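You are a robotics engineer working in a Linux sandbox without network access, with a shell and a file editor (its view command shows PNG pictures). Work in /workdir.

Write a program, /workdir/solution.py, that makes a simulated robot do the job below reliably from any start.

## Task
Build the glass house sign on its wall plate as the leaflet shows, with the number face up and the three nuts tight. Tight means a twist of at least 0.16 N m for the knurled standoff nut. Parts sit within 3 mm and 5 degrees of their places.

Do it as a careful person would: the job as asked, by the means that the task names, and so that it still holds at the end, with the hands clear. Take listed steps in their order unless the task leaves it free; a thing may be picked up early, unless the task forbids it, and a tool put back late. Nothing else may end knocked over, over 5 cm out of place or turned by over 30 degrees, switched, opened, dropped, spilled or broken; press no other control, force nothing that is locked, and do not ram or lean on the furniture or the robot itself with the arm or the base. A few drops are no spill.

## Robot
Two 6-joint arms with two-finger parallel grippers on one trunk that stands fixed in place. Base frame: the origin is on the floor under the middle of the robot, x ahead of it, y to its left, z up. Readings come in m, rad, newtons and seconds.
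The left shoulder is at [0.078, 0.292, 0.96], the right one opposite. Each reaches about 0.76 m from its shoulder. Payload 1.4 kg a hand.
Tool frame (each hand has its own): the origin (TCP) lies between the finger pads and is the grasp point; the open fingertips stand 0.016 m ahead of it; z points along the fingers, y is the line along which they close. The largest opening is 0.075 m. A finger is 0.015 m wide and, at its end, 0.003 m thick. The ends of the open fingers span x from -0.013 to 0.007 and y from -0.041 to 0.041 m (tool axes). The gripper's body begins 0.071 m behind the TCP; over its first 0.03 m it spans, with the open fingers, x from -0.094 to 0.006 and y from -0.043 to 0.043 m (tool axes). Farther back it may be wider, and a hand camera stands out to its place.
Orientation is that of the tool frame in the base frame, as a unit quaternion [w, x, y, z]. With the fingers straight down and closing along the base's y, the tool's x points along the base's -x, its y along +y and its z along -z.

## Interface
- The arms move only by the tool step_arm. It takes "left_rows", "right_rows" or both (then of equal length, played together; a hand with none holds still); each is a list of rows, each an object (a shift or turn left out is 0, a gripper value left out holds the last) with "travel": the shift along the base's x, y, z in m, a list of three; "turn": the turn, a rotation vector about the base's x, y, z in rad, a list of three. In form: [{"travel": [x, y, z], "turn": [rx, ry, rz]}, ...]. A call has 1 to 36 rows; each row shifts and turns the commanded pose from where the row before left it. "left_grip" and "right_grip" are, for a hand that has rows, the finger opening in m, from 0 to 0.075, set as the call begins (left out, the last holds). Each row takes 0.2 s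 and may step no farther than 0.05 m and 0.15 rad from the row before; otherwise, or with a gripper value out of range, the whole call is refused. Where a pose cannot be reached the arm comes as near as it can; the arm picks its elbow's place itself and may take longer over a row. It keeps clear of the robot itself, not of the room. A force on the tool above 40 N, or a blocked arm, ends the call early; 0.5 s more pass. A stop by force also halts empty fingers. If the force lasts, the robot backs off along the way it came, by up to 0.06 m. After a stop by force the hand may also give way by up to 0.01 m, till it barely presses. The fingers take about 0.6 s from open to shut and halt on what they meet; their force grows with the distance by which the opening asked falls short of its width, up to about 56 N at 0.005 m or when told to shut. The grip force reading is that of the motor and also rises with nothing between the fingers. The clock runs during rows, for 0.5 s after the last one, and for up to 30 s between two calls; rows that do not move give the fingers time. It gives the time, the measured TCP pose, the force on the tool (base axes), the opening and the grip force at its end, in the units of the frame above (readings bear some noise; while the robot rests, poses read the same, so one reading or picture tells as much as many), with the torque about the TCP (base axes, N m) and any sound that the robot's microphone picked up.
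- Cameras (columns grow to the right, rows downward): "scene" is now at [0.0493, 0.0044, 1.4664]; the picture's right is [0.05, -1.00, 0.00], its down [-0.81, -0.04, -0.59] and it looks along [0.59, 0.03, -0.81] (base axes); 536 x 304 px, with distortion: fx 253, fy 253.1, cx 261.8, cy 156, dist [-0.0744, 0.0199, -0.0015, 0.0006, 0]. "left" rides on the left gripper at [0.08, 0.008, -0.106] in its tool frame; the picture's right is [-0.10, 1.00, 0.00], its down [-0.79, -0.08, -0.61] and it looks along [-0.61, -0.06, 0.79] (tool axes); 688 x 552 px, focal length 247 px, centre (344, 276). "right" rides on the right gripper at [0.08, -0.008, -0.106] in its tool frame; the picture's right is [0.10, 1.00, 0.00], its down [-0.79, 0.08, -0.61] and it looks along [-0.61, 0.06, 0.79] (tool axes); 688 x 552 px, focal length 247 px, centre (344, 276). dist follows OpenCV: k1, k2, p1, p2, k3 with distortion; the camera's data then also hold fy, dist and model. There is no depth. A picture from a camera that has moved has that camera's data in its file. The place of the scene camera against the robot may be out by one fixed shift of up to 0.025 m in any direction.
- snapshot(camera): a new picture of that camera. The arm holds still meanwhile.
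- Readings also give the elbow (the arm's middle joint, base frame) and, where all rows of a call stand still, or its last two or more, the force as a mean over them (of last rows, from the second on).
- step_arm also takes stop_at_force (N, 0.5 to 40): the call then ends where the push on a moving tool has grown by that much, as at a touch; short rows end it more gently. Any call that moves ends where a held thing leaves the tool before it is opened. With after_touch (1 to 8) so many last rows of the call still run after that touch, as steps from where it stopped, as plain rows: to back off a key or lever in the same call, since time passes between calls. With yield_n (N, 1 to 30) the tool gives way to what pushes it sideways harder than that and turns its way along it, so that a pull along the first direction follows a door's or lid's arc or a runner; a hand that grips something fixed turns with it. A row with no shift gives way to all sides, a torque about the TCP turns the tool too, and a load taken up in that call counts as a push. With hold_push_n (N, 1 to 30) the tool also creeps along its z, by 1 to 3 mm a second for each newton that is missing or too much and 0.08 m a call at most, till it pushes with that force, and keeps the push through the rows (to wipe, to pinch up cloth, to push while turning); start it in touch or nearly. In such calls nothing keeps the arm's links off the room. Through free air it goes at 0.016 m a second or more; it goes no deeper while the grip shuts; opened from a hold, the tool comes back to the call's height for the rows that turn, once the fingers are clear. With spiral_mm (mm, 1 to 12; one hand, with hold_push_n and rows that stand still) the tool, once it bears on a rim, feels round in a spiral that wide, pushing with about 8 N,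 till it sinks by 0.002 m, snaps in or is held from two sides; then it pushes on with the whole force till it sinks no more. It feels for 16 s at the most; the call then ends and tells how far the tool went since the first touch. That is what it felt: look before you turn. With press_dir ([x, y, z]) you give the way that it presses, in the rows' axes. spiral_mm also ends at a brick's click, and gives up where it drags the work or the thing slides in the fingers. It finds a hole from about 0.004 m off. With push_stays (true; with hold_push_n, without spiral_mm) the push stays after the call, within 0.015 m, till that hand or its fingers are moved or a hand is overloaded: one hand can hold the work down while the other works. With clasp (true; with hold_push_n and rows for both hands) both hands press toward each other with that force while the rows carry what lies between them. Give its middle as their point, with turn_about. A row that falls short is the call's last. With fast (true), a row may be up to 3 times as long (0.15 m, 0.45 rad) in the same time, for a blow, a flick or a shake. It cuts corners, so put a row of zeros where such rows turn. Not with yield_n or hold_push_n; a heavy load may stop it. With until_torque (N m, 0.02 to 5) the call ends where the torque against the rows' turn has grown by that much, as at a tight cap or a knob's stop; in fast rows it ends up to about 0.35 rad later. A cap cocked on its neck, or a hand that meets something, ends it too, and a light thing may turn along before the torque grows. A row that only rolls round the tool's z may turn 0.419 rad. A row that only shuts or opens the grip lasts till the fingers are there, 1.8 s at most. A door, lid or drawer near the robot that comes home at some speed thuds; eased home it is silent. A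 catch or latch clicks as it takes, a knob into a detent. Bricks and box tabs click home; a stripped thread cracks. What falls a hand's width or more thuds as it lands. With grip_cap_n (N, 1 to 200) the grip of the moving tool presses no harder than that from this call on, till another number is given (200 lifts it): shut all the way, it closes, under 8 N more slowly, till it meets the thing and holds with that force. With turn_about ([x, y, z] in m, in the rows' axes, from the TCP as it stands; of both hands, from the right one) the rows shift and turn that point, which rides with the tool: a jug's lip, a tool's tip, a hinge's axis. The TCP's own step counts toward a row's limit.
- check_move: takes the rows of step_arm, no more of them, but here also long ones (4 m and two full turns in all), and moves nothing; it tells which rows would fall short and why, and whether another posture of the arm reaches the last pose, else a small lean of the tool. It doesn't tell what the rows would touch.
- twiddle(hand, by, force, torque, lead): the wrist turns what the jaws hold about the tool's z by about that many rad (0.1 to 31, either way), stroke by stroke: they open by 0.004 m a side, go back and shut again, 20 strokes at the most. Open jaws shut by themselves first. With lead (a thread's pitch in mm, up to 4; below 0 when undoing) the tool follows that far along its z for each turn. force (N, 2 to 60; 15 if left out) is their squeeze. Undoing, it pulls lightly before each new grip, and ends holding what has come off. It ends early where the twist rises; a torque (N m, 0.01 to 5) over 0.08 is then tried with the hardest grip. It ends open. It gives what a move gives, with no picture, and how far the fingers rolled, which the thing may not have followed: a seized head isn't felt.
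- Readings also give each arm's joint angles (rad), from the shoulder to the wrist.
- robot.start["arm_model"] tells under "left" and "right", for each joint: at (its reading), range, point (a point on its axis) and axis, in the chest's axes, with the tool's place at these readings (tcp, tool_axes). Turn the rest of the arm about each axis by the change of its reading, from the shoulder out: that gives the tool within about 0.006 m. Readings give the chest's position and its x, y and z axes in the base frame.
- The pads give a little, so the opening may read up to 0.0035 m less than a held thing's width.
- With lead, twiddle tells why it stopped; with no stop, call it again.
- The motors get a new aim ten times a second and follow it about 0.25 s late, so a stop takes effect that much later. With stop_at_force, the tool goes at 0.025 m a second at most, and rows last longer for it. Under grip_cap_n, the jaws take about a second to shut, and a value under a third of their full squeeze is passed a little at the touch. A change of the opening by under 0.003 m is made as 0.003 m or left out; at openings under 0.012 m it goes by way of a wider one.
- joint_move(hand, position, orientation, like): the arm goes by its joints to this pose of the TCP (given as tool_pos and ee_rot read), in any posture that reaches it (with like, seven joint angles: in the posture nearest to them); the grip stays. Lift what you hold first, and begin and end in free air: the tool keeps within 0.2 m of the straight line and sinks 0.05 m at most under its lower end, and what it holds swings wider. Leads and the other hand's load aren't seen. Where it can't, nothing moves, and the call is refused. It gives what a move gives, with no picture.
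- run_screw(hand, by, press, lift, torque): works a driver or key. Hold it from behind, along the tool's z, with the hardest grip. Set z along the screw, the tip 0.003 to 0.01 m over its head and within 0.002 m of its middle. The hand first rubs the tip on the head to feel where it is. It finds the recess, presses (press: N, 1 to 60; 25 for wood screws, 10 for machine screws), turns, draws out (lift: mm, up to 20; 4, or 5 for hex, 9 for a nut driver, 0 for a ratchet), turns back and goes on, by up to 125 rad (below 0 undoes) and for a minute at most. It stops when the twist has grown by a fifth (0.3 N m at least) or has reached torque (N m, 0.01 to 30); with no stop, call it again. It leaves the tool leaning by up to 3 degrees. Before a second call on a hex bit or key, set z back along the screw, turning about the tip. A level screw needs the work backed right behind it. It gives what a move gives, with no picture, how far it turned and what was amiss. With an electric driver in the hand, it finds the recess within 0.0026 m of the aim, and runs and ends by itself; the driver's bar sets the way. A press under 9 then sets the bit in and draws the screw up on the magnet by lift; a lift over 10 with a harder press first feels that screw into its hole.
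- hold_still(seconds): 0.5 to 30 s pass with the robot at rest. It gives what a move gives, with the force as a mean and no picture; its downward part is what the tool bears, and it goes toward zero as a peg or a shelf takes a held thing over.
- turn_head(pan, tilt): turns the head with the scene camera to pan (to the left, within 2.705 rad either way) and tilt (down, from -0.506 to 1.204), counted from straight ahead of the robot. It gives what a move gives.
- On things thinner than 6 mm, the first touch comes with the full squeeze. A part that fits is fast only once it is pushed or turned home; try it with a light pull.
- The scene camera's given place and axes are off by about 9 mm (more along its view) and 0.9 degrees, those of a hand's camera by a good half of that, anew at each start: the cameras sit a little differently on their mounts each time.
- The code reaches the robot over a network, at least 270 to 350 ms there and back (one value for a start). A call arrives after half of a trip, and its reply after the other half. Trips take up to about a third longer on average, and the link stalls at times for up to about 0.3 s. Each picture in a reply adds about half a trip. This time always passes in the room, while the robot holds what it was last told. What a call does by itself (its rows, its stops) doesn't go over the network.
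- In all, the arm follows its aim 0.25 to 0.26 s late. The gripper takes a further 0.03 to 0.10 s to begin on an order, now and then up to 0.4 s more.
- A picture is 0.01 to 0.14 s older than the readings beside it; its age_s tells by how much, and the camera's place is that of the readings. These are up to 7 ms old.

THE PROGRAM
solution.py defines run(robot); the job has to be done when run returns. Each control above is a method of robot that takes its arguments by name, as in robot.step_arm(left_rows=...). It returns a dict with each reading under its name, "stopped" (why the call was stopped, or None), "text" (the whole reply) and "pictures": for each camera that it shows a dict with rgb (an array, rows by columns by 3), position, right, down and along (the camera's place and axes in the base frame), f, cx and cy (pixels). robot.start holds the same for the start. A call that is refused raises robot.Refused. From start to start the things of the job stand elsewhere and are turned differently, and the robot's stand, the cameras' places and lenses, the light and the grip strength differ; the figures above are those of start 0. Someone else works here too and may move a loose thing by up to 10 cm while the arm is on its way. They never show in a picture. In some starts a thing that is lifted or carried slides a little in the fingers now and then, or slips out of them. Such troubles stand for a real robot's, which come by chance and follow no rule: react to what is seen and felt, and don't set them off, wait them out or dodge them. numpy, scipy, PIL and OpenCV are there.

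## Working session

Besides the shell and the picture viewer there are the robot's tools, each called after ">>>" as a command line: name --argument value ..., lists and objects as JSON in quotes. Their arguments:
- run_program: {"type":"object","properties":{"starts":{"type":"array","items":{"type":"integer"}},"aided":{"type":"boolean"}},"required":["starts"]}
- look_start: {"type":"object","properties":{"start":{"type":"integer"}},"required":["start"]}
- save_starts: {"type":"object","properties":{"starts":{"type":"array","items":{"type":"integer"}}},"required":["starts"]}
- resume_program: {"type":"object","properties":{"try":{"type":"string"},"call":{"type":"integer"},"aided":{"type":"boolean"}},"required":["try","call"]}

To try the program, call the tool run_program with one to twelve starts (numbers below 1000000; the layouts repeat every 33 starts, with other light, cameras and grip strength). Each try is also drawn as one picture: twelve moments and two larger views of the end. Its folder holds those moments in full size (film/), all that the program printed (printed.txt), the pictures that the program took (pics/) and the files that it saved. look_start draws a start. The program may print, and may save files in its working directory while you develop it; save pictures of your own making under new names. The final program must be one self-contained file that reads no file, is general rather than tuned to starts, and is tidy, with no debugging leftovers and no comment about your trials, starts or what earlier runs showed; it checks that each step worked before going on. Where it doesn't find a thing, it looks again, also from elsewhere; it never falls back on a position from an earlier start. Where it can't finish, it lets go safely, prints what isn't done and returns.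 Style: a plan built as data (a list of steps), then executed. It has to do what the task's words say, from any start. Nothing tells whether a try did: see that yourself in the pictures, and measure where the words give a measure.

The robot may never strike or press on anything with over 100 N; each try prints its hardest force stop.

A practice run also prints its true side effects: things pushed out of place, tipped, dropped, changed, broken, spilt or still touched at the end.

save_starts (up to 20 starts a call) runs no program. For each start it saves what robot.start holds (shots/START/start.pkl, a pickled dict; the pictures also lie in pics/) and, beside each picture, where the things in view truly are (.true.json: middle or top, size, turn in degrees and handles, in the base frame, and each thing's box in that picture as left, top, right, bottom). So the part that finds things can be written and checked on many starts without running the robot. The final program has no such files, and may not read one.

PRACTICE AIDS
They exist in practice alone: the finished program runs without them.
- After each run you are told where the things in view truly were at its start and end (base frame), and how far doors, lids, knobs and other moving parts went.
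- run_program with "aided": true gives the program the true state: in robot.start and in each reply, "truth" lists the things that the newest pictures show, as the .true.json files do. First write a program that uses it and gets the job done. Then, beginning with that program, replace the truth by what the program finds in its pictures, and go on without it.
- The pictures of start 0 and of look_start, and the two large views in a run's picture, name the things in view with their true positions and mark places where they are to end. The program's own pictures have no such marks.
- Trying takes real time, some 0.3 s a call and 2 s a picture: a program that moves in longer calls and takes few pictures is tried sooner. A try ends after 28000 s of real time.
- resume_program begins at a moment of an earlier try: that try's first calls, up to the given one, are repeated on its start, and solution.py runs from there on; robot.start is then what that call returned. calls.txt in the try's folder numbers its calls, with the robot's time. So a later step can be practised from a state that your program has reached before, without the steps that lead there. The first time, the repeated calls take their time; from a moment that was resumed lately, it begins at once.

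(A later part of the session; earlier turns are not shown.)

```bash
cd /workdir && cat cell.py arm.py
```

```text
from find import *
from devlog import *  # DEV

TRAVEL_HEIGHT = 0.147


class Trouble(Exception):
    """A step has not worked."""


def apex_at(point, R):
    """The tool pose that has the fingertips' lowest corner at a point."""
    return Pose(point - R @ [np.clip(-0.001 - 0.028 * R[2, 0], -0.008, 0.006), 0, 0.016], R)


def shifted(pose, by):
    return Pose(pose.p + by, pose.R)


def straight(a, b, step=0.012):
    """Poses on the straight way from a to b."""
    d = b.minus(a)
    n = int(max(np.linalg.norm(d[:3]) / step, np.linalg.norm(d[3:]) / 0.2)) + 1
    return [a.moved(d * (i + 1) / n) for i in range(n)]


def swing(pose, axis, angle):
    """Poses on the way round an upright axis, by so many degrees."""
    n = int(abs(angle) / 7.5) + 1
    return [Pose(axis, rot(np.radians(angle) * (i + 1) / n * Z)) @ Pose(-axis) @ pose for i in range(n)]


def gap(solids, points):
    """How far the points keep from the convex solids."""
    return min(outside(solid, points).min() for solid in solids)


class Cell:
    """The robot, its model of the work place, and the means to move and to look."""

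    def __init__(self, robot):
        self.robot = robot
        self.arms = [Arm(robot.start, side) for side in ("left", "right")]
        self.board = Body("board", Pose(MAT_TOP * Z), None, board_shapes())
        self.plate = Body("plate", Pose(PLATE_PLACE), self.board, plate_shapes(), resting(1, 0.7))
        self.parts = [Part(kind, Pose(rest_place(kind, i)), self.board) for kind in RADIUS for i in range(1 if kind in POSTS else 3)]
        self.lost = []

    def things(self):
        return [self.board, self.plate] + self.parts

    def bodies(self):
        return self.things() + [arm.tool for arm in self.arms]

    def other(self, arm):
        return self.arms[arm is self.arms[0]]

    def held(self, arm):
        return [part for part in self.parts if part.parent is arm.tool]

    def lose(self, part):
        """Takes a part out of the model till it is found again."""
        part.hand_over(self.board, part.doubt)
        self.parts.remove(part)
        self.lost.append(part)

    def hand(self, arm, opening):
        return gripper_shapes(round(opening, 3)) + arm.fittings

    def cloud(self, arm):
        """Points on the hand and on what it holds, in the tool's frame."""
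        return np.concatenate([s.cloud for s in self.hand(arm, 0.05)] + [part.pose(part.cloud()) for part in self.held(arm)])

    def clearance(self, arm, pose, opening, skip=()):
        """How far the hand at this pose keeps from the things on the table."""
        solids = self.hand(arm, opening)
        corners, least, cloud = pose(np.concatenate([s.cloud for s in solids])), 1.0, []
        for body in self.things():
            if body not in skip and body.parent not in [a.tool for a in self.arms]:
                place = body.world()
                least = min(least, gap(body.solids(), place.inv()(corners)))
                cloud.append(place(body.cloud()))
        return min(least, gap(solids, pose.inv()(np.concatenate(cloud))))

    def apart(self, poses):
        """How far the two hands at these poses keep from each other, with what they hold."""
        return min(gap(self.hand(arm, 0.05), (poses[arm].inv() @ poses[self.other(arm)])(self.cloud(self.other(arm)))) for arm in poses)

    def play(self, aims, grips=None, gain=0.0, wait=0, **options):
        """Sends joint aims to the arms. Tells whether they were played to their end."""
        rows = {arm: arm.rows(a) for arm, a in aims.items()}
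        count = max(len(r) for r in rows.values()) + wait
        ways = {arm: a[-1] - ([arm.aim] + a)[-2] for arm, a in aims.items()}
        for first in range(0, count, 36):
            call = dict(options)
            for arm in aims:
                call[arm.side + "_rows"] = (rows[arm] + [{}] * (count - len(rows[arm])))[first:first + 36]
                if grips and arm in grips:
                    call[arm.side + "_grip"] = grips[arm]
            reply = self.robot.step_arm(**call)
            for arm in self.arms:
                arm.read(reply)
            if reply["stopped"] or "out of reach" in reply["text"]:
                for arm in aims:
                    arm.aim = arm.q.copy()
                    if self.held(arm) and "left the tool" in reply["text"]:
                        raise Trouble(f"the {self.held(arm)[0].name} has slipped out of the fingers")
                return False
        for arm in aims:
            arm.aim = aims[arm][-1]
            arm.learn(ways[arm], gain)
        return True

    def route(self, arm, poses, q):
        path = []
        for pose in poses:
            q, room = arm.solve(pose, q)
            if room < -0.1:
                note("unreachable", pose.p, q)  # DEV
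                raise Trouble(f"the {arm.side} hand can't reach {np.round(pose.p, 2)}")
            path.append(q)
        return path

    def move(self, arm, poses, grip=None, pause=0, pace=0.02, **options):
        """Takes an arm through these tool poses, after a pause of so many rows in which the fingers may work."""
        aims = [arm.aim] * pause + arm.aims(self.route(arm, poses, arm.now()), pace)
        return self.play({arm: aims}, None if grip is None else {arm: grip}, **options)

    def nudge(self, arm, move, gain=0.4):
        """Makes a small move of the tool from where it stands."""
        aim = arm.nudged(move)
        rows = int(np.linalg.norm(move[:3]) / 0.0035) + 1
        return self.play({arm: list(np.linspace(arm.aim, aim, rows + 1)[1:])}, gain=gain)

    def settle(self, arm, pose, within, tries=6):
        """Nudges the tool to within so many m of a pose (along x, y and z), as far as the readings tell."""
        misses = []  # DEV
        for _ in range(tries):
            miss = pose.minus(arm.tool.pose)
            misses.append(fmt(miss[:3]))  # DEV
            if (np.abs(miss[:3]) < within).all() or not self.nudge(arm, miss * np.repeat([0.85, 0.4], 3)):
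                break
        note("  settle", arm.side, *misses)  # DEV

    def rise(self, arm, height, **options):
        """Takes a hand straight up."""
        self.move(arm, straight(arm.tool.pose, arm.eased(shifted(arm.tool.pose, height * Z), arm.tool.pose.p)), **options)

    def grip(self, arm, opening, wait=2, **options):
        return self.play({arm: [arm.aim]}, {arm: opening}, wait=wait, **options)

    def raised(self, arm, q):
        """Joint angles near q at which the hand and its load pass over everything on the board."""
        pose = arm.chain(q)[0]
        short = self.board.pose.p[2] + TRAVEL_HEIGHT + 0.004 * arm.load[0] - pose(self.cloud(arm))[:, 2].min()
        home = unit((arm.pivots[0] - pose.p) * [1, 1, 0])
        for back in np.arange(0, 0.1, 0.01) if short > 0 else ():
            higher, room = arm.solve(shifted(pose, short * Z + back * home), q)
            if room > 0.01:
                return higher
        return q

    def overhead(self, arm, goal):
        """Joint angles that lead straight up, across and straight down to a tool pose."""
        first, last = arm.now(), self.route(arm, [goal], NEUTRAL)[0]
        if np.abs(last - first).max() < 0.02:
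            return [last]
        path = []
        for q in (first, last):
            low, high = arm.chain(q)[0], arm.chain(self.raised(arm, q))[0]
            path.append([q] + [arm.solve(pose, q)[0] for pose in straight(low, high, 0.04)])
        across = np.linspace(path[0][-1], path[1][-1], int(np.abs(path[0][-1] - path[1][-1]).max() / 0.35) + 2)[1:-1]
        path = path[0] + [self.raised(arm, q) for q in across] + path[1][::-1]
        return [q for q, before in zip(path[1:], path) if np.abs(q - before).max() > 1e-3]

    def travel(self, goals, grips=None, pace=0.042):
        """Takes the hands over the work to these poses."""
        aims = {arm: arm.aims(self.overhead(arm, goal), pace) for arm, goal in goals.items()}
        if not self.play(aims, grips, gain=0.8, wait=1):
            raise Trouble("a hand was stopped on its way")

    def park(self, arm):
        return Pose([0.33, 0.37 * arm.sign, self.board.pose.p[2] + 0.24], facing(0, 35))

    def visit(self, arm, pose, grip=None):
        """Takes one hand to a pose, and the other out of its way."""
        self.travel({arm: pose, self.other(arm): self.park(self.other(arm))}, None if grip is None else {arm: grip})

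    def picture(self, camera):
        return Picture(self.robot.snapshot(camera=camera)["pictures"][camera])

    def locate(self, view, tool):
        """Fits a hand's pose to its picture, searching the wider the less is known of it."""
        pose, doubt = tool.pose, tool.doubt
        reach = min(36, 3000 * np.sqrt(np.diag(doubt)[:3].max()))
        trials = [(reach, 0 * X)] + [(max(reach, 24), reach / 1800 * way) for way in (0 * X, X, -X, Y, -Y, Z, -Z)]
        results = []
        for reach, shift in trials:
            tool.pose = shifted(pose, shift)
            if reach > 6:
                aim_camera(view, tool, reach)
            fit([view], {tool: (pose, doubt * (4 if results else 1))}, (9, 6, 4, 3) if reach > 12 else (5, 3))
            results.append((agreement([view]) or 0, tool.pose))
            if results[-1][0] > 0.5:
                break
        if len(results) > 1: note("  trials", *["%.2f" % r[0] for r in results])  # DEV
        tool.pose = max(results[::-1], key=lambda result: result[0])[1]
        if len(results) > 1:
            tool.doubt = 4 * doubt

    def look(self, arms, seek=None, tag=""):
        """Takes pictures with these hands and fits their poses and those of the things in view.

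        seek gives, for some bodies, the moves by which they may have left the model's place."""
        views = [View(self.picture(arm.side), arm.camera, self.bodies()) for arm in arms]
        record(self, "state", tag, len(arms))  # DEV
        expected = {arm.tool: arm.tool.pose for arm in arms}
        for arm, view in zip(arms, views):
            self.locate(view, arm.tool)
        for body, moves in (seek or {}).items():
            before = body.pose
            for some in moves:
                scan(views, body, some, toll=0.1)
            if np.abs(body.pose.minus(before)).max() > 1e-6:
                note("  moved", body.name, fmt(body.pose.minus(before)))  # DEV
                body.doubt = 25 * body.doubt
        in_view = {view.bodies[i] for view in views for i in view.owner} | {self.plate}
        priors = {tool: (pose, tool.doubt) for tool, pose in expected.items()}
        priors.update({body: (body.pose, body.doubt) for body in self.things()[1:] if body in in_view or body in (seek or ())})
        cov = fit(views, priors, (4, 3, 2, 2), swell=0.5)
        record(self, "fitted", tag, len(arms), views, priors, seek)  # DEV
        for body in priors:
            floor = spread(0.05, 0.01) if body in expected else spread(0.25, 0.25)
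            body.doubt = cov[body] + np.minimum(floor, np.diag(np.maximum(np.diag(body.doubt - cov[body]), 0)))
        for arm, view in zip(arms, views):
            if (agreement([view]) or 0) < 0.25:
                arm.tool.pose = expected[arm.tool]
                raise Trouble(f"the {arm.side} camera doesn't make out the board")
            arm.sighted()
        return views

    def kept(self, views):
        """These views with the hands fixed where they now are, for use after they have moved on."""
        hands = [Body(arm.side, arm.tool.pose, None, arm.tool.shapes) for arm in self.arms]
        return [View(view.picture, Body("camera", view.camera.world()), self.things() + hands) for view in views]

    def look_out(self, x, y, z, yaw, pitch):
        """Looks with both hands, the left from this place over the board and the right from its mirror image."""
        goals = {arm: arm.drawn_in(apex_at(self.board.pose([x, y * arm.sign, z]), facing(yaw * arm.sign, pitch))) for arm in self.arms}
        self.travel(goals, {arm: OPEN for arm in self.arms})
        return self.kept(self.look(self.arms, tag="out"))

    def peer(self, point):
        """Looks down on a point from close by, with each hand that gets there."""
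        views = []
        for arm in sorted(self.arms, key=lambda a: np.linalg.norm(a.tool.pose.p - point)):
            for (back, up, pitch), aside in product(((0, 0.05, 28), (0.02, 0.06, 38), (0.05, 0.09, 42), (0.09, 0.14, 45)), (0, 25, -25)):
                R = facing(arm.bearing(point) - arm.sign * aside, pitch)
                pose = apex_at(point + up * Z - back * unit(R[:, 2] * [1, 1, 0]), R)
                sight = View(None, Body("camera", pose @ arm.camera.pose), [self.board])
                if arm.room([pose], 0.05) > 0.05 and self.clearance(arm, pose, OPEN) > 0.02 and sight.clear(point[None])[0]:
                    self.visit(arm, pose, OPEN)
                    views += self.kept(self.look([arm], tag="peer"))
                    break
        return views
from kit import *

JOINTS = [0, 1, 3, 4, 5, 6]
FRICTION = np.radians([0.16, 0.33, 0.27, 0.24, 0.22, 0.2])
PLAY = np.radians([0.13, 0, 0, 0, 0, 0])
STIFFNESS = np.array([80, 80, 80, 10, 10, 10])
# The elbow's room counts for less, since a stretched arm is hard to steer.
ROOM = np.array([1, 1, 0.15, 1, 1, 1])
OPEN = 0.075
NEUTRAL = np.array([0, 0.5, 1.8, -0.2, 1.57, 0])


def facing(yaw, pitch, roll=0.0):
    """The tool's axes: fingers leaning by pitch from straight down, toward yaw (degrees)."""
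    yaw, pitch, roll = np.radians([yaw, pitch, roll])
    return rot(yaw * Z) @ rot(-pitch * Y) @ np.diag([-1.0, 1, -1]) @ rot(roll * Z)


def heading(way):
    return np.degrees(np.arctan2(way[1], way[0]))


class Arm:
    """One arm: its kinematics, and what pictures have shown of the error in its readings.

    The joints are soft: each comes to rest off its aim by its sag, give or take its friction."""

    def __init__(self, start, side):
        self.side, self.sign = side, 1 if side == "left" else -1
        model, chest = start["arm_model"][side], np.array(start["chest position"])
        self.zero, self.limits = np.array(model["at"])[JOINTS], np.array(model["range"])[JOINTS] + [0.002, -0.002]
        self.pivots, self.axes = np.array(model["point"])[JOINTS] + chest, unit(np.array(model["axis"])[JOINTS])
        u, _, vt = np.linalg.svd(np.array(model["tool_axes"]).T)
        self.tip = Pose(model["tcp"] + chest, u @ vt)
        self.sightings, self.leftovers = [], None
        self.offset, self.stand, self.slack = np.zeros(6), np.zeros(3), np.zeros(6)
        self.load, self.way_out = (0.0, np.zeros(3)), None
        self.tool = Body(side, Pose(), doubt=spread(25, 4))
        along = unit(np.array([-0.609, -0.06 * self.sign, 0.791]))
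        down = unit(np.cross(along, [-0.098 * self.sign, 0.995, 0]))
        self.camera = Body("camera", Pose([0.0797, 0.008 * self.sign, -0.106], np.c_[np.cross(down, along), down, along]), self.tool)
        self.fittings = camera_shapes(self.camera.pose)
        self.q = np.array(start[side + "_joint angles"])[JOINTS]
        self.read(start)
        self.aim = self.q.copy()

    def nominal(self, q):
        """The tool's pose at these joint angles as the robot reckons it, and its Jacobian."""
        R, p, pivots, axes = np.eye(3), np.zeros(3), [], []
        for pivot, axis, angle in zip(self.pivots, self.axes, q - self.zero):
            pivots.append(R @ pivot + p)
            axes.append(R @ axis)
            R = R @ rot(axis * angle)
            p = pivots[-1] - R @ pivot
        pose = Pose(p, R) @ self.tip
        return pose, np.r_[np.cross(axes, pose.p - pivots).T, np.transpose(axes)]

    def chain(self, q):
        """The tool's true pose at these joint readings, and its Jacobian."""
        pose, J = self.nominal(q + self.offset)
        error = slide(self.stand)
        if self.leftovers:
            places, errors, last = self.leftovers
            distance = ((places - q) ** 2).sum(1)
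            w = 1 / (0.15 ** 2 + distance) ** 2
            error = error + w @ errors / (w.sum() + 10) + last * np.exp(-distance[-1] / 0.4 ** 2)
        return pose.moved(error), J

    def sighted(self):
        """Keeps what a picture has shown of the tool's true pose, and fits the joints' offsets and the arm's stand anew."""
        here = self.now()
        self.sightings = [s for s in self.sightings if np.linalg.norm(s[0] - here) > 0.1] + [(here, self.tool.pose)]
        noise = np.repeat([0.0012, 0.005], 3)
        prior = 1 / np.r_[np.full(6, np.radians(2.5)), 0.025, 0.025, 0.012]
        self.leftovers = None
        for _ in range(2):
            A, b = [np.diag(prior)], [-prior * np.r_[self.offset, self.stand]]
            for q, seen in self.sightings:
                pose, J = self.chain(q)
                A.append(np.c_[J, np.eye(6, 3)] / noise[:, None])
                b.append(seen.minus(pose) / noise)
            step = np.linalg.lstsq(np.concatenate(A), np.concatenate(b), rcond=None)[0]
            self.offset, self.stand = self.offset + step[:6], self.stand + step[6:]
        errors = np.array([seen.minus(self.chain(q)[0]) for q, seen in self.sightings])
        self.leftovers = [np.array([q for q, _ in self.sightings]), errors, np.zeros(6)]
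        self.leftovers[2] = self.tool.pose.minus(self.chain(here)[0])

    def now(self):
        """The joint readings, with the play between motor and link."""
        return self.q + self.slack

    def read(self, reply):
        """Takes in new readings; the tool's position has finer digits than the joint angles."""
        q = np.array(reply[self.side + "_joint angles"])[JOINTS]
        pose, J = self.nominal(q)
        q = q + J[:3].T @ np.linalg.solve(J[:3] @ J[:3].T + 0.003 * np.eye(3), reply[self.side + "_tool_pos"] - pose.p)
        way = np.linalg.norm(q - self.q)
        far = 0.3 if len(self.sightings) > 3 else 0.8
        self.tool.doubt = self.tool.doubt + J @ J.T * np.radians(0.02 + 0.08 * min(way / 0.01, 1) + far * min(way, 1)) ** 2
        self.slack = np.clip(self.slack - (q - self.q), -PLAY, PLAY)
        self.q, self.opening = q, reply[self.side + "_opening"]
        self.force, self.torque = np.array(reply[self.side + "_force"]), np.array(reply[self.side + "_wrist_torque"])
        self.tool.pose, self.tool.shapes = self.chain(self.now())[0], gripper_shapes(round(self.opening, 3), 0.0012)

    def solve(self, pose, q=None):
        """Joint angles for a tool pose, and by how much (rad) they keep inside their limits."""
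        q = self.now() if q is None else q
        scale = np.repeat([1, 0.2], 3)
        for _ in range(25):
            now, J = self.chain(q)
            miss = pose.minus(now) * scale
            if np.linalg.norm(miss) < 5e-5:
                aim = q - self.sag(q)
                return q, min((ROOM * (aim - self.limits[:, 0])).min(), (self.limits[:, 1] - aim).min())
            J = J * scale[:, None]
            step = np.linalg.solve(J.T @ J + 1e-5 * np.eye(6), J.T @ miss)
            q = q + step * min(1, 0.5 / np.abs(step).max())
        return q, -1.0

    def sag(self, q):
        """How far the joints settle off their aims, under the load (its weight, and its place in the tool's frame)."""
        weight, place = self.load
        if not weight:
            return np.zeros(6)
        pose, J = self.chain(q)
        return J.T @ np.r_[-weight * Z, np.cross(pose.R @ place, -weight * Z)] / STIFFNESS

    def aims(self, path, pace):
        """Joint aims, one a row, that take the arm through these joint angles in spite of friction and play."""
        aims, last = [self.aim], self.now()
        for q in path:
            end = q - self.sag(q) + (FRICTION + PLAY) * np.clip((q - last) / np.radians(0.15), -1, 1)
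            end = np.clip(end, *self.limits.T)
            step = self.nominal(end)[0].minus(self.nominal(aims[-1])[0])
            n = int(max(np.linalg.norm(step[:3]) / pace, np.linalg.norm(step[3:]) / 0.14, np.abs(end - aims[-1]).max() / 0.2)) + 1
            aims += list(np.linspace(aims[-1], end, n + 1)[1:])
            last = q
        return aims[1:]

    def nudged(self, move):
        """The aim that makes a small move. A joint that turns back has first to cross its friction and play."""
        J = self.chain(self.now())[1] * np.repeat([1, 0.2], 3)[:, None]
        step = np.linalg.solve(J.T @ J + 2e-4 * np.eye(6), J.T @ (move * np.repeat([1, 0.2], 3)))
        way = np.sign(step) * (np.abs(step) > np.radians(0.04))
        idle = np.clip((self.q - self.aim - self.sag(self.q)) * way + FRICTION, 0, 2 * FRICTION) + self.slack * way + PLAY
        return np.clip(self.aim + step + 0.5 * way * idle, *self.limits.T)

    def rows(self, aims):
        """The rows for step_arm that lead through these aims."""
        rows, last = [], self.aim
        for aim in aims:
            for n in range(1, 30):
                poses = [self.nominal(q)[0] for q in np.linspace(last, aim, n + 1)]
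                steps = [b.minus(a) for a, b in zip(poses, poses[1:])]
                if all(np.linalg.norm(s[:3]) < 0.0495 and np.linalg.norm(s[3:]) < 0.149 for s in steps):
                    break
            rows += [{"travel": s[:3].tolist(), "turn": s[3:].tolist()} for s in steps]
            last = aim
        return rows

    def learn(self, way, gain):
        """Corrects the aim, which the robot doesn't tell, from where the joints came to rest after a free move that ended this way."""
        lag = self.q - self.aim - self.sag(self.q)
        error = np.where(np.abs(way) > np.radians(0.08), lag + FRICTION * np.sign(way), lag - np.clip(lag, -FRICTION, FRICTION))
        self.aim = self.aim + gain * error

    def bearing(self, point):
        """The way from the shoulder to a point, in degrees."""
        return heading(point - self.pivots[0])

    def room(self, poses, enough=0.0):
        """How far (rad) the joints keep inside their limits at these poses; it gives up once that is not enough."""
        q, least = NEUTRAL, 1.0
        for pose in poses:
            q, room = self.solve(pose, q)
            least = min(least, room)
            if least <= enough:
                break
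        return least

    def drawn_in(self, pose):
        """The pose, drawn toward the shoulder by as little as brings it well within reach."""
        home = unit((self.pivots[0] - pose.p) * [1, 1, 0])
        poses = (pose.moved(back * home) for back in np.arange(0, 0.25, 0.01))
        return next((p for p in poses if self.room([p], 0.06) > 0.06), pose)

    def eased(self, pose, pivot):
        """The pose, leaned about a pivot by as little as brings it within reach."""
        across = rot(np.radians(self.bearing(pose([0, 0, -0.186]))) * Z) @ Y
        for lean in sorted(np.radians(np.arange(-10, 10.1, 0.5)), key=abs):
            leaned = Pose(pivot, rot(lean * across)) @ Pose(-pivot) @ pose
            if self.room([leaned]) > 0.012:
                return leaned
        return pose
```

```bash
cd /workdir && cat vis.py
```

```text
from collections import namedtuple
from functools import cached_property, lru_cache
from itertools import product

import cv2
import numpy as np
from scipy.ndimage import gaussian_filter1d
from scipy.spatial import ConvexHull
from scipy.spatial.transform import Rotation

X, Y, Z = np.eye(3)
NEAR = 0.15


def rot(w):
    """Rotation matrix of a rotation vector."""
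    return cv2.Rodrigues(np.asarray(w, float))[0]


def rotvec(R):
    """Rotation vector of a rotation matrix."""
    s = np.array([R[2, 1] - R[1, 2], R[0, 2] - R[2, 0], R[1, 0] - R[0, 1]]) / 2
    c, n = (np.trace(R) - 1) / 2, np.linalg.norm(s)
    if c < -0.9:
        return cv2.Rodrigues(R)[0].ravel()
    return s * (np.arctan2(n, c) / n if n > 1e-12 else 1.0)


def unit(v):
    return v / np.maximum(np.linalg.norm(v, axis=-1, keepdims=True), 1e-12)


class Pose:
    """A rigid placement: rotation R and position p."""

    def __init__(self, p=(0, 0, 0), R=None):
        self.p, self.R = np.array(p, float), np.eye(3) if R is None else R

    def __matmul__(self, other):
        return Pose(self.p + self.R @ other.p, self.R @ other.R)

    def __call__(self, points):
        return np.asarray(points, float) @ self.R.T + self.p

    def inv(self):
        return Pose(-self.R.T @ self.p, self.R.T)

    def moved(self, d):
        """Shifted by d[:3] and turned about its own origin by d[3:], in the parent's axes."""
        return Pose(self.p + d[:3], rot(d[3:]) @ self.R if len(d) > 3 else self.R)

    def minus(self, other):
        return np.r_[self.p - other.p, rotvec(self.R @ other.R.T)]


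class Picture:
    """A camera picture with its lens model."""

    def __init__(self, data):
        self.img = data["rgb"].astype(np.float32) / 255
        self.f = np.array([data["f"], data.get("fy", data["f"])])
        self.c = np.array([data["cx"], data["cy"]]) - 0.5
        self.dist = data.get("dist")
        u, _, vt = np.linalg.svd(np.c_[data["right"], data["down"], data["along"]])
        self.given = Pose(data["position"], u @ vt)

    def project(self, pc):
        xy = pc[..., :2] / np.maximum(pc[..., 2:], 1e-3)
        if self.dist is not None:
            k1, k2, p1, p2, k3 = self.dist
            x, y = xy[..., 0], xy[..., 1]
            r2 = np.minimum(x * x + y * y, 3.0)
            g = 1 + r2 * (k1 + r2 * (k2 + r2 * k3))
            xy = np.stack([x * g + 2 * p1 * x * y + p2 * (r2 + 2 * x * x),
                           y * g + p1 * (r2 + 2 * y * y) + 2 * p2 * x * y], -1)
        return xy * self.f + self.c

    def inside(self, uv, margin=3):
        h, w = self.img.shape[:2]
        return ((uv > margin) & (uv < np.array([w, h]) - 1 - margin)).all(-1)

    def sample(self, uv, img=None):
        uv = uv.astype(np.float32)
        return cv2.remap(self.img if img is None else img, uv[..., 0], uv[..., 1],
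                         cv2.INTER_LINEAR, borderMode=cv2.BORDER_REPLICATE)

    @cached_property
    def gradients(self):
        """The slopes of the colours along rows and columns, relative to the brightness there."""
        level = 0.15 + cv2.GaussianBlur(self.img.mean(2), (0, 0), 2)
        soft = cv2.GaussianBlur(self.img, (0, 0), 1.2)
        return [cv2.Sobel(soft, cv2.CV_32F, *d, scale=1 / 8) / level[..., None] for d in ((1, 0), (0, 1))]


# How the colour changes from outside an edge to its inside; ANY takes every change.
ANY, LIGHT, DARK, WOOD, MAT, GREEN, MINT, PALE = range(8)
CONTRAST = np.array([[0, 0, 0], [.33, .34, .33], [-.33, -.34, -.33], [1.0, .1, -.7],
                     [-.9, -.3, .6], [-1.2, .5, .1], [-.4, 1.0, -.1], [-.2, .2, 1.0]])


class Edges:
    """Points on edges, with the step to the next point, the outward way and the kind of contrast."""

    def __init__(self, points, step, out, kind):
        self.points = points
        self.step, self.out = np.broadcast_to(step, points.shape), np.broadcast_to(out, points.shape)
        self.kind = np.broadcast_to(kind, len(points))

    def __getitem__(self, keep):
        return Edges(self.points[keep], self.step[keep], self.out[keep], self.kind[keep])

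    @staticmethod
    def join(items):
        return Edges(*(np.concatenate([getattr(e, k) for e in items]) for k in ("points", "step", "out", "kind")))


def line(a, b, out, kind, trim=0.001):
    a, b = np.array(a, float), np.array(b, float)
    way, length = unit(b - a), np.linalg.norm(b - a)
    n = max(1, int((length - 2 * trim) / 0.001))
    along = trim + (np.arange(n) + 0.5) * (length - 2 * trim) / n
    return Edges(a + along[:, None] * way, way * (length - 2 * trim) / n, np.array(out, float), kind)


def circle(radius, centre=(0, 0, 0), kind=ANY, arc=(0, 2 * np.pi)):
    n = max(6, int((arc[1] - arc[0]) * max(radius, 0.005) / 0.001))
    a = arc[0] + (np.arange(n) + 0.5) * (arc[1] - arc[0]) / n
    out = np.c_[np.cos(a), np.sin(a), 0 * a]
    return Edges(radius * out + centre, np.cross(Z, out) * radius * (arc[1] - arc[0]) / n, out, kind)


class Prism:
    """An upright convex solid between two heights. Its rims give edges where they form its outline."""

    def __init__(self, rim, z0, z1, kind, top=True, bottom=True):
        self.rim, self.z0, self.z1, self.kind = rim, z0, z1, kind
        self.caps = [(z, way) for z, way, used in ((z1, 1, top), (z0, -1, bottom)) if used]
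        some = rim[::max(1, len(rim.points) // 18)]
        walls = np.c_[some.out, -(some.out * some.points).sum(1)]
        self.planes = np.r_[walls, [[0, 0, 1, -z1], [0, 0, -1, z0]]]
        self.cloud = np.concatenate([rim.points[::5] + z * Z for z in np.linspace(z0, z1, int((z1 - z0) / 0.008) + 2)])

    def edges(self, eye):
        faces = ((eye - self.rim.points) * self.rim.out).sum(1) > 0
        found = self.sides(eye)
        for z, way in self.caps:
            e = self.rim[faces != ((eye[2] - z) * way > 0)]
            found.append(Edges(e.points + z * Z, e.step, e.out + way * Z, self.kind))
        return found

    def sides(self, eye):
        return []


class Cylinder(Prism):
    def __init__(self, radius, z0, z1, kind, at=(0, 0), **more):
        self.radius, self.at = radius, np.array([at[0], at[1], 0.0])
        super().__init__(circle(radius, self.at), z0, z1, kind, **more)

    def sides(self, eye):
        d = (eye - self.at)[:2]
        if np.hypot(*d) <= self.radius or self.z1 - self.z0 < 0.0035:
            return []
        angles = np.arctan2(d[1], d[0]) + np.array([-1, 1]) * np.arccos(self.radius / np.hypot(*d))
        outs = np.c_[np.cos(angles), np.sin(angles), [0, 0]]
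        return [line(self.at + self.radius * o + self.z0 * Z, self.at + self.radius * o + self.z1 * Z,
                     o, self.kind, 0.0007) for o in outs]


class Block(Prism):
    """A prism over a polygon whose corners run anticlockwise; they may be rounded."""

    def __init__(self, corners, z0, z1, kind, rounding=0.0, **more):
        self.corners = np.c_[corners, np.zeros(len(corners))]
        ends = np.roll(self.corners, -1, 0)
        self.outs = np.cross(unit(ends - self.corners), Z)
        self.rounding, rim = rounding, []
        for a, b, before, out in zip(self.corners, ends, np.roll(self.outs, 1, 0), self.outs):
            if rounding:
                start = np.arctan2(before[1], before[0])
                rim.append(circle(rounding, a, arc=(start, start + np.arccos(before @ out))))
            rim.append(line(a + rounding * out, b + rounding * out, out, kind, 0 if rounding else 0.002))
        super().__init__(Edges.join(rim), z0, z1, kind, **more)

    def sides(self, eye):
        if self.rounding or self.z1 - self.z0 < 0.01:
            return []
        faces = ((eye - self.corners) * self.outs).sum(1) > 0
        return [line(self.corners[i] + self.z0 * Z, self.corners[i] + self.z1 * Z,
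                     self.outs[i] + self.outs[i - 1], self.kind, 0.003)
                for i in range(len(faces)) if faces[i] != faces[i - 1]]


class Marks:
    """Fixed edges, seen only from the side that they face, if one is given."""
    planes = None

    def __init__(self, edges, facing=None):
        self.fixed, self.facing = edges, facing

    def edges(self, eye):
        if self.facing is None:
            return [self.fixed]
        return [self.fixed[unit(eye - self.fixed.points) @ self.facing > 0.2]]


class Lump:
    """A convex solid that is in the way but gives no edges."""

    def __init__(self, points):
        self.cloud, self.planes = points, np.unique(ConvexHull(points).equations.round(7), axis=0)

    def edges(self, eye):
        return []


class Body:
    """A frame that rides on its parent and carries shapes."""

    def __init__(self, name, pose, parent=None, shapes=(), doubt=None):
        self.name, self.pose, self.parent, self.shapes, self.doubt = name, pose, parent, list(shapes), doubt

    def hand_over(self, parent, doubt):
        """Lets the body ride on another parent from now on."""
        self.pose, self.parent, self.doubt = parent.world().inv() @ self.world(), parent, doubt

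    def solids(self):
        return [shape for shape in self.shapes if shape.planes is not None]

    def cloud(self):
        return np.concatenate([shape.cloud for shape in self.solids()])

    def world(self):
        return self.parent.world() @ self.pose if self.parent else self.pose

    def chain(self):
        return [self] + (self.parent.chain() if self.parent else [])


def outside(solid, points):
    """How far these points lie outside a convex solid."""
    return (points @ solid.planes[:, :3].T + solid.planes[:, 3]).max(1)


def hidden(eye, points, planes, slack=0.0008):
    """Which points a convex solid hides from the eye."""
    start = planes[:, :3] @ eye + planes[:, 3] + slack
    rate = (points - eye) @ planes[:, :3].T
    t = -start / np.where(np.abs(rate) < 1e-12, 1e-12, rate)
    enter = np.where(rate < 0, t, 0).max(1)
    leave = np.where(rate >= 0, t, 1).min(1)
    return enter < leave


class View:
    """A picture, the body that is its camera, and the bodies to be seen in it."""

    def __init__(self, picture, camera, bodies):
        self.picture, self.camera, self.bodies = picture, camera, list(bodies)

    def pixels(self, points):
        return self.picture.project(self.camera.world().inv()(points))

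    def clear(self, points):
        """Which of these world points no solid hides."""
        seen, eye = np.ones(len(points), bool), self.camera.world().p
        for body in self.bodies:
            back = body.world().inv()
            for shape in body.solids():
                if seen.any():
                    seen[seen] = ~hidden(back(eye), back(points[seen]), shape.planes)
        return seen

    def sample(self, spacing=2.5, only=None):
        """Picks the model's visible edge points, evenly spaced in the picture, and closer on small things."""
        cam = self.camera.world()
        picked, owner = [circle(0.01)[:0]], [np.zeros(0, int)]
        for i, body in enumerate(self.bodies):
            to_cam = cam.inv() @ body.world()
            eye = to_cam.inv().p
            found = [e for shape in body.shapes for e in shape.edges(eye)] if only is None or body in only else []
            if not found:
                continue
            e = Edges.join(found)
            pc = to_cam(e.points)
            uv = self.picture.project(pc)
            ok = (pc[:, 2] > 0.02) & self.picture.inside(uv, 6)
            length = np.linalg.norm(self.picture.project(to_cam(e.points + e.step)) - uv, axis=1) * ok
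            pace = np.clip(length.sum() / 80, 0.4 * spacing, spacing)
            ok &= np.diff(np.floor(np.cumsum(np.minimum(length, pace)) / pace), prepend=0) > 0
            picked.append(e[ok])
            owner.append(np.full(ok.sum(), i))
        self.edges, self.owner = Edges.join(picked), np.concatenate(owner)
        seen = self.clear(self.placed(self.edges.points))
        self.edges, self.owner = self.edges[seen], self.owner[seen]
        self.uv = self.pixels(self.placed(self.edges.points))
        way = unit(self.pixels(self.placed(self.edges.points + 0.1 * self.edges.step)) - self.uv)
        out = self.pixels(self.placed(self.edges.points + 1e-4 * self.edges.out)) - self.uv
        self.normal = np.c_[way[:, 1], -way[:, 0]]
        self.normal *= np.where((self.normal * out).sum(1) < 0, -1, 1)[:, None]
        # Close to the camera a small error spans many pixels, so misfits are counted in coarser units there.
        self.grain = np.clip(NEAR / np.linalg.norm(self.placed(self.edges.points) - cam.p, axis=1), 1, 3)[:, None]

    def placed(self, points):
        result = np.empty_like(points)
        for i in np.unique(self.owner):
            result[self.owner == i] = self.bodies[i].world()(points[self.owner == i])
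        return result

    def search(self, reach):
        """Finds, for each model point, the picture's edge within reach along its normal."""
        self.sample()
        if not len(self.uv):
            self.found, self.weight = self.uv, np.zeros(0)
            return
        offsets = np.arange(-np.ceil(reach) - 3, np.ceil(reach) + 3.1, 0.5)
        along = self.uv[:, None] + offsets[None, :, None] * (self.normal * self.grain)[:, None]
        side = np.c_[-self.normal[:, 1], self.normal[:, 0]][:, None]
        profile = sum(self.picture.sample(along + t * side) for t in (-1, 0, 1)) / 3

        def strength(values):
            slope = -2 * gaussian_filter1d(values, 1.6, axis=1, order=1, mode="nearest")
            signed = np.einsum("nsc,nc->ns", slope, CONTRAST[self.edges.kind])
            return np.where((self.edges.kind == ANY)[:, None], np.linalg.norm(slope, axis=2) / 1.73, signed)

        g = strength(profile) / (0.15 + profile.mean((1, 2)))[:, None]
        peak = (g >= np.roll(g, 1, 1)) & (g > np.roll(g, -1, 1)) & (np.abs(offsets) <= reach)
        score = np.where(peak, np.sqrt(np.clip(g, 0, 0.2)) * np.exp(-0.5 * (offsets / (0.8 * reach)) ** 2), 0)
        best, rows = np.clip(score.argmax(1), 3, len(offsets) - 4), np.arange(len(g))
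        self.weight = np.where(score.max(1) > 0, np.clip((g[rows, best] - 0.02) / 0.05, 0, 1), 0)
        # Blur is even in linear light, so the edge's exact place is taken there.
        g = strength(profile ** 2.2)
        best = best - 1 + g[rows[:, None], best[:, None] + np.arange(-1, 2)].argmax(1)
        a, b, c = g[rows, best - 1], g[rows, best], g[rows, best + 1]
        offset = offsets[best] + 0.25 * np.clip((a - c) / np.minimum(a - 2 * b + c, -1e-9), -2, 2)
        self.found = self.uv + offset[:, None] * self.normal * self.grain

    def misfit(self):
        return ((self.found - self.pixels(self.placed(self.edges.points))) * self.normal / self.grain).sum(1)

    def slopes(self, free):
        """How far each edge point moves along its normal for small moves of the free bodies."""
        points = self.placed(self.edges.points)
        uv = self.pixels(points)
        pull = np.stack([((self.pixels(points + 1e-6 * a) - uv) * self.normal).sum(1) / 1e-6 for a in (X, Y, Z)], 1) / self.grain
        J = np.zeros((len(points), 6 * len(free)))
        for k, body in enumerate(free):
            sign = np.array([body in b.chain() for b in self.bodies], float)[self.owner] - (body in self.camera.chain())
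            if not sign.any():
                continue
            axes = body.parent.world().R if body.parent else np.eye(3)
            J[:, 6 * k:6 * k + 3] = sign[:, None] * pull @ axes
            J[:, 6 * k + 3:6 * k + 6] = sign[:, None] * np.cross(points - body.world().p, pull) @ axes
        return J

    def hits(self, bodies=None):
        """For each edge point of these bodies, whether it lies on an edge of the picture."""
        mine = np.array([bodies is None or b in bodies for b in self.bodies])[self.owner]
        return ((self.weight > 0.2) & (np.abs(self.misfit()) < 1.2))[mine]


def spread(shift, turn):
    """A covariance from standard deviations in mm and degrees (one value, or one for each axis)."""
    return np.diag(np.r_[np.broadcast_to(shift, 3) * 1e-3, np.radians(np.broadcast_to(turn, 3))] ** 2)


def resting(shift, turn=0.02):
    """The doubt (mm, degrees) in the pose of a thing that lies flat on its support."""
    return spread([shift, shift, 0.02], [0.02, 0.02, turn])


def fit(views, priors, reaches=(5, 3, 2, 2), swell=0.0):
    """Moves the bodies in priors ({body: (pose, covariance)}) till the model's edges lie on the pictures'.

    Returns the covariance of each."""
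    free = list(priors)
    stiff = [np.linalg.inv(priors[b][1]) for b in free]
    for reach in reaches:
        for view in views:
            view.search(reach)
        for scale in (0.5 * reach, 0.35 * reach, 0.3 * reach):
            H, g = np.zeros((6 * len(free),) * 2), np.zeros(6 * len(free))
            for k, body in enumerate(free):
                H[6 * k:6 * k + 6, 6 * k:6 * k + 6] = stiff[k]
                g[6 * k:6 * k + 6] = stiff[k] @ priors[body][0].minus(body.pose)
            for view in views:
                if len(view.weight):
                    r, J = view.misfit(), view.slopes(free)
                    w = view.weight / (1 + (r / scale) ** 2) ** 2 / (0.45 * reach) ** 2
                    H, g = H + J.T @ (w[:, None] * J), g + J.T @ (w * r)
                    # Blur and shading swell or shrink each outline a little, so its size tells nothing of its distance.
                    for i in np.unique(view.owner) if swell else ():
                        own = w * (view.owner == i)
                        share = 1 / (own.sum() + 1 / swell ** 2)
                        H, g = H - share * np.outer(own @ J, own @ J), g - share * (own @ J) * (own @ r)
            step = np.linalg.solve(H, g)
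            for k, body in enumerate(free):
                body.pose = body.pose.moved(step[6 * k:6 * k + 6])
    cov = np.linalg.inv(H)
    return {b: cov[6 * k:6 * k + 6, 6 * k:6 * k + 6] for k, b in enumerate(free)}


def lattice(*axes):
    """All sums of one move from each axis. An axis is (direction, span, step); a direction has six numbers."""
    lines = [np.outer(np.arange(-round(span / step), round(span / step) + 1) * step, way) for way, span, step in axes]
    return np.array([np.sum(moves, 0) for moves in product(*lines)])


def slide(way):
    return np.r_[way, 0, 0, 0]


def turn(way):
    return np.r_[0, 0, 0, way]


def scan(views, body, moves, pivot=None, spacing=3.0, toll=0.0):
    """Gives the body the one of these moves (world axes, turns about the pivot) that best lays the model on the pictures.

    Any move at all pays the toll, and the longest a little more. Returns the score, of which 1 is the most."""
    pivot = body.world().p if pivot is None else pivot
    R = Rotation.from_rotvec(moves[:, 3:]).as_matrix()
    shift = pivot + moves[:, :3] - R @ pivot
    score, count = np.zeros(len(moves)), 0
    for view in views:
        carried = body in view.camera.chain()
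        view.sample(spacing, [b for b in view.bodies if (body in b.chain()) != carried])
        if not len(view.uv):
            continue
        points, kind = view.placed(view.edges.points), view.edges.kind
        for part in np.array_split(np.arange(len(moves)), len(moves) * len(points) // 200000 + 1):
            if carried:
                uv = view.pixels((points - shift[part, None]) @ R[part])
            else:
                uv = view.pixels(points @ R[part].transpose(0, 2, 1) + shift[part, None])
            slope = sum(view.picture.sample(uv, g) * n[:, None] for g, n in zip(view.picture.gradients, view.normal.T))
            strength = np.where(kind == ANY, np.linalg.norm(slope, axis=2) / 1.73, -(slope * CONTRAST[kind]).sum(2))
            score[part] += (np.tanh(strength / 0.06) * view.picture.inside(uv)).sum(1)
        count += len(points)
    score = score / max(count, 20)
    length = np.linalg.norm(moves / np.maximum(np.abs(moves).max(0), 1e-9), axis=1)
    best = (score - toll * ((length > 0) + 0.3 * length)).argmax()
    if count:
        moved = Pose(shift[best], R[best]) @ body.world()
        body.pose = body.parent.world().inv() @ moved if body.parent else moved
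    return score[best]


def aim_camera(view, body, reach):
    """Turns the body that carries the camera so that the model falls on the picture, from up to reach pixels off."""
    cam, pixel = view.camera.world(), 1 / view.picture.f[0]
    right, down, along = (turn(axis) for axis in cam.R.T)
    for span, step, roll in ((reach, 3, 0.1 * reach), (3, 1.5, 1.5)):
        score = scan([view], body, lattice((right, span * pixel, step * pixel), (down, span * pixel, step * pixel),
                                           (along, np.radians(roll), np.radians(step / 2))), cam.p, 7)
    return score


def agreement(views, bodies=None):
    """The share of the bodies' edge points that lie on an edge of the pictures; None where too little is in view."""
    good = np.concatenate([view.hits(bodies) for view in views])
    return good.mean() if len(good) >= 12 else None
```

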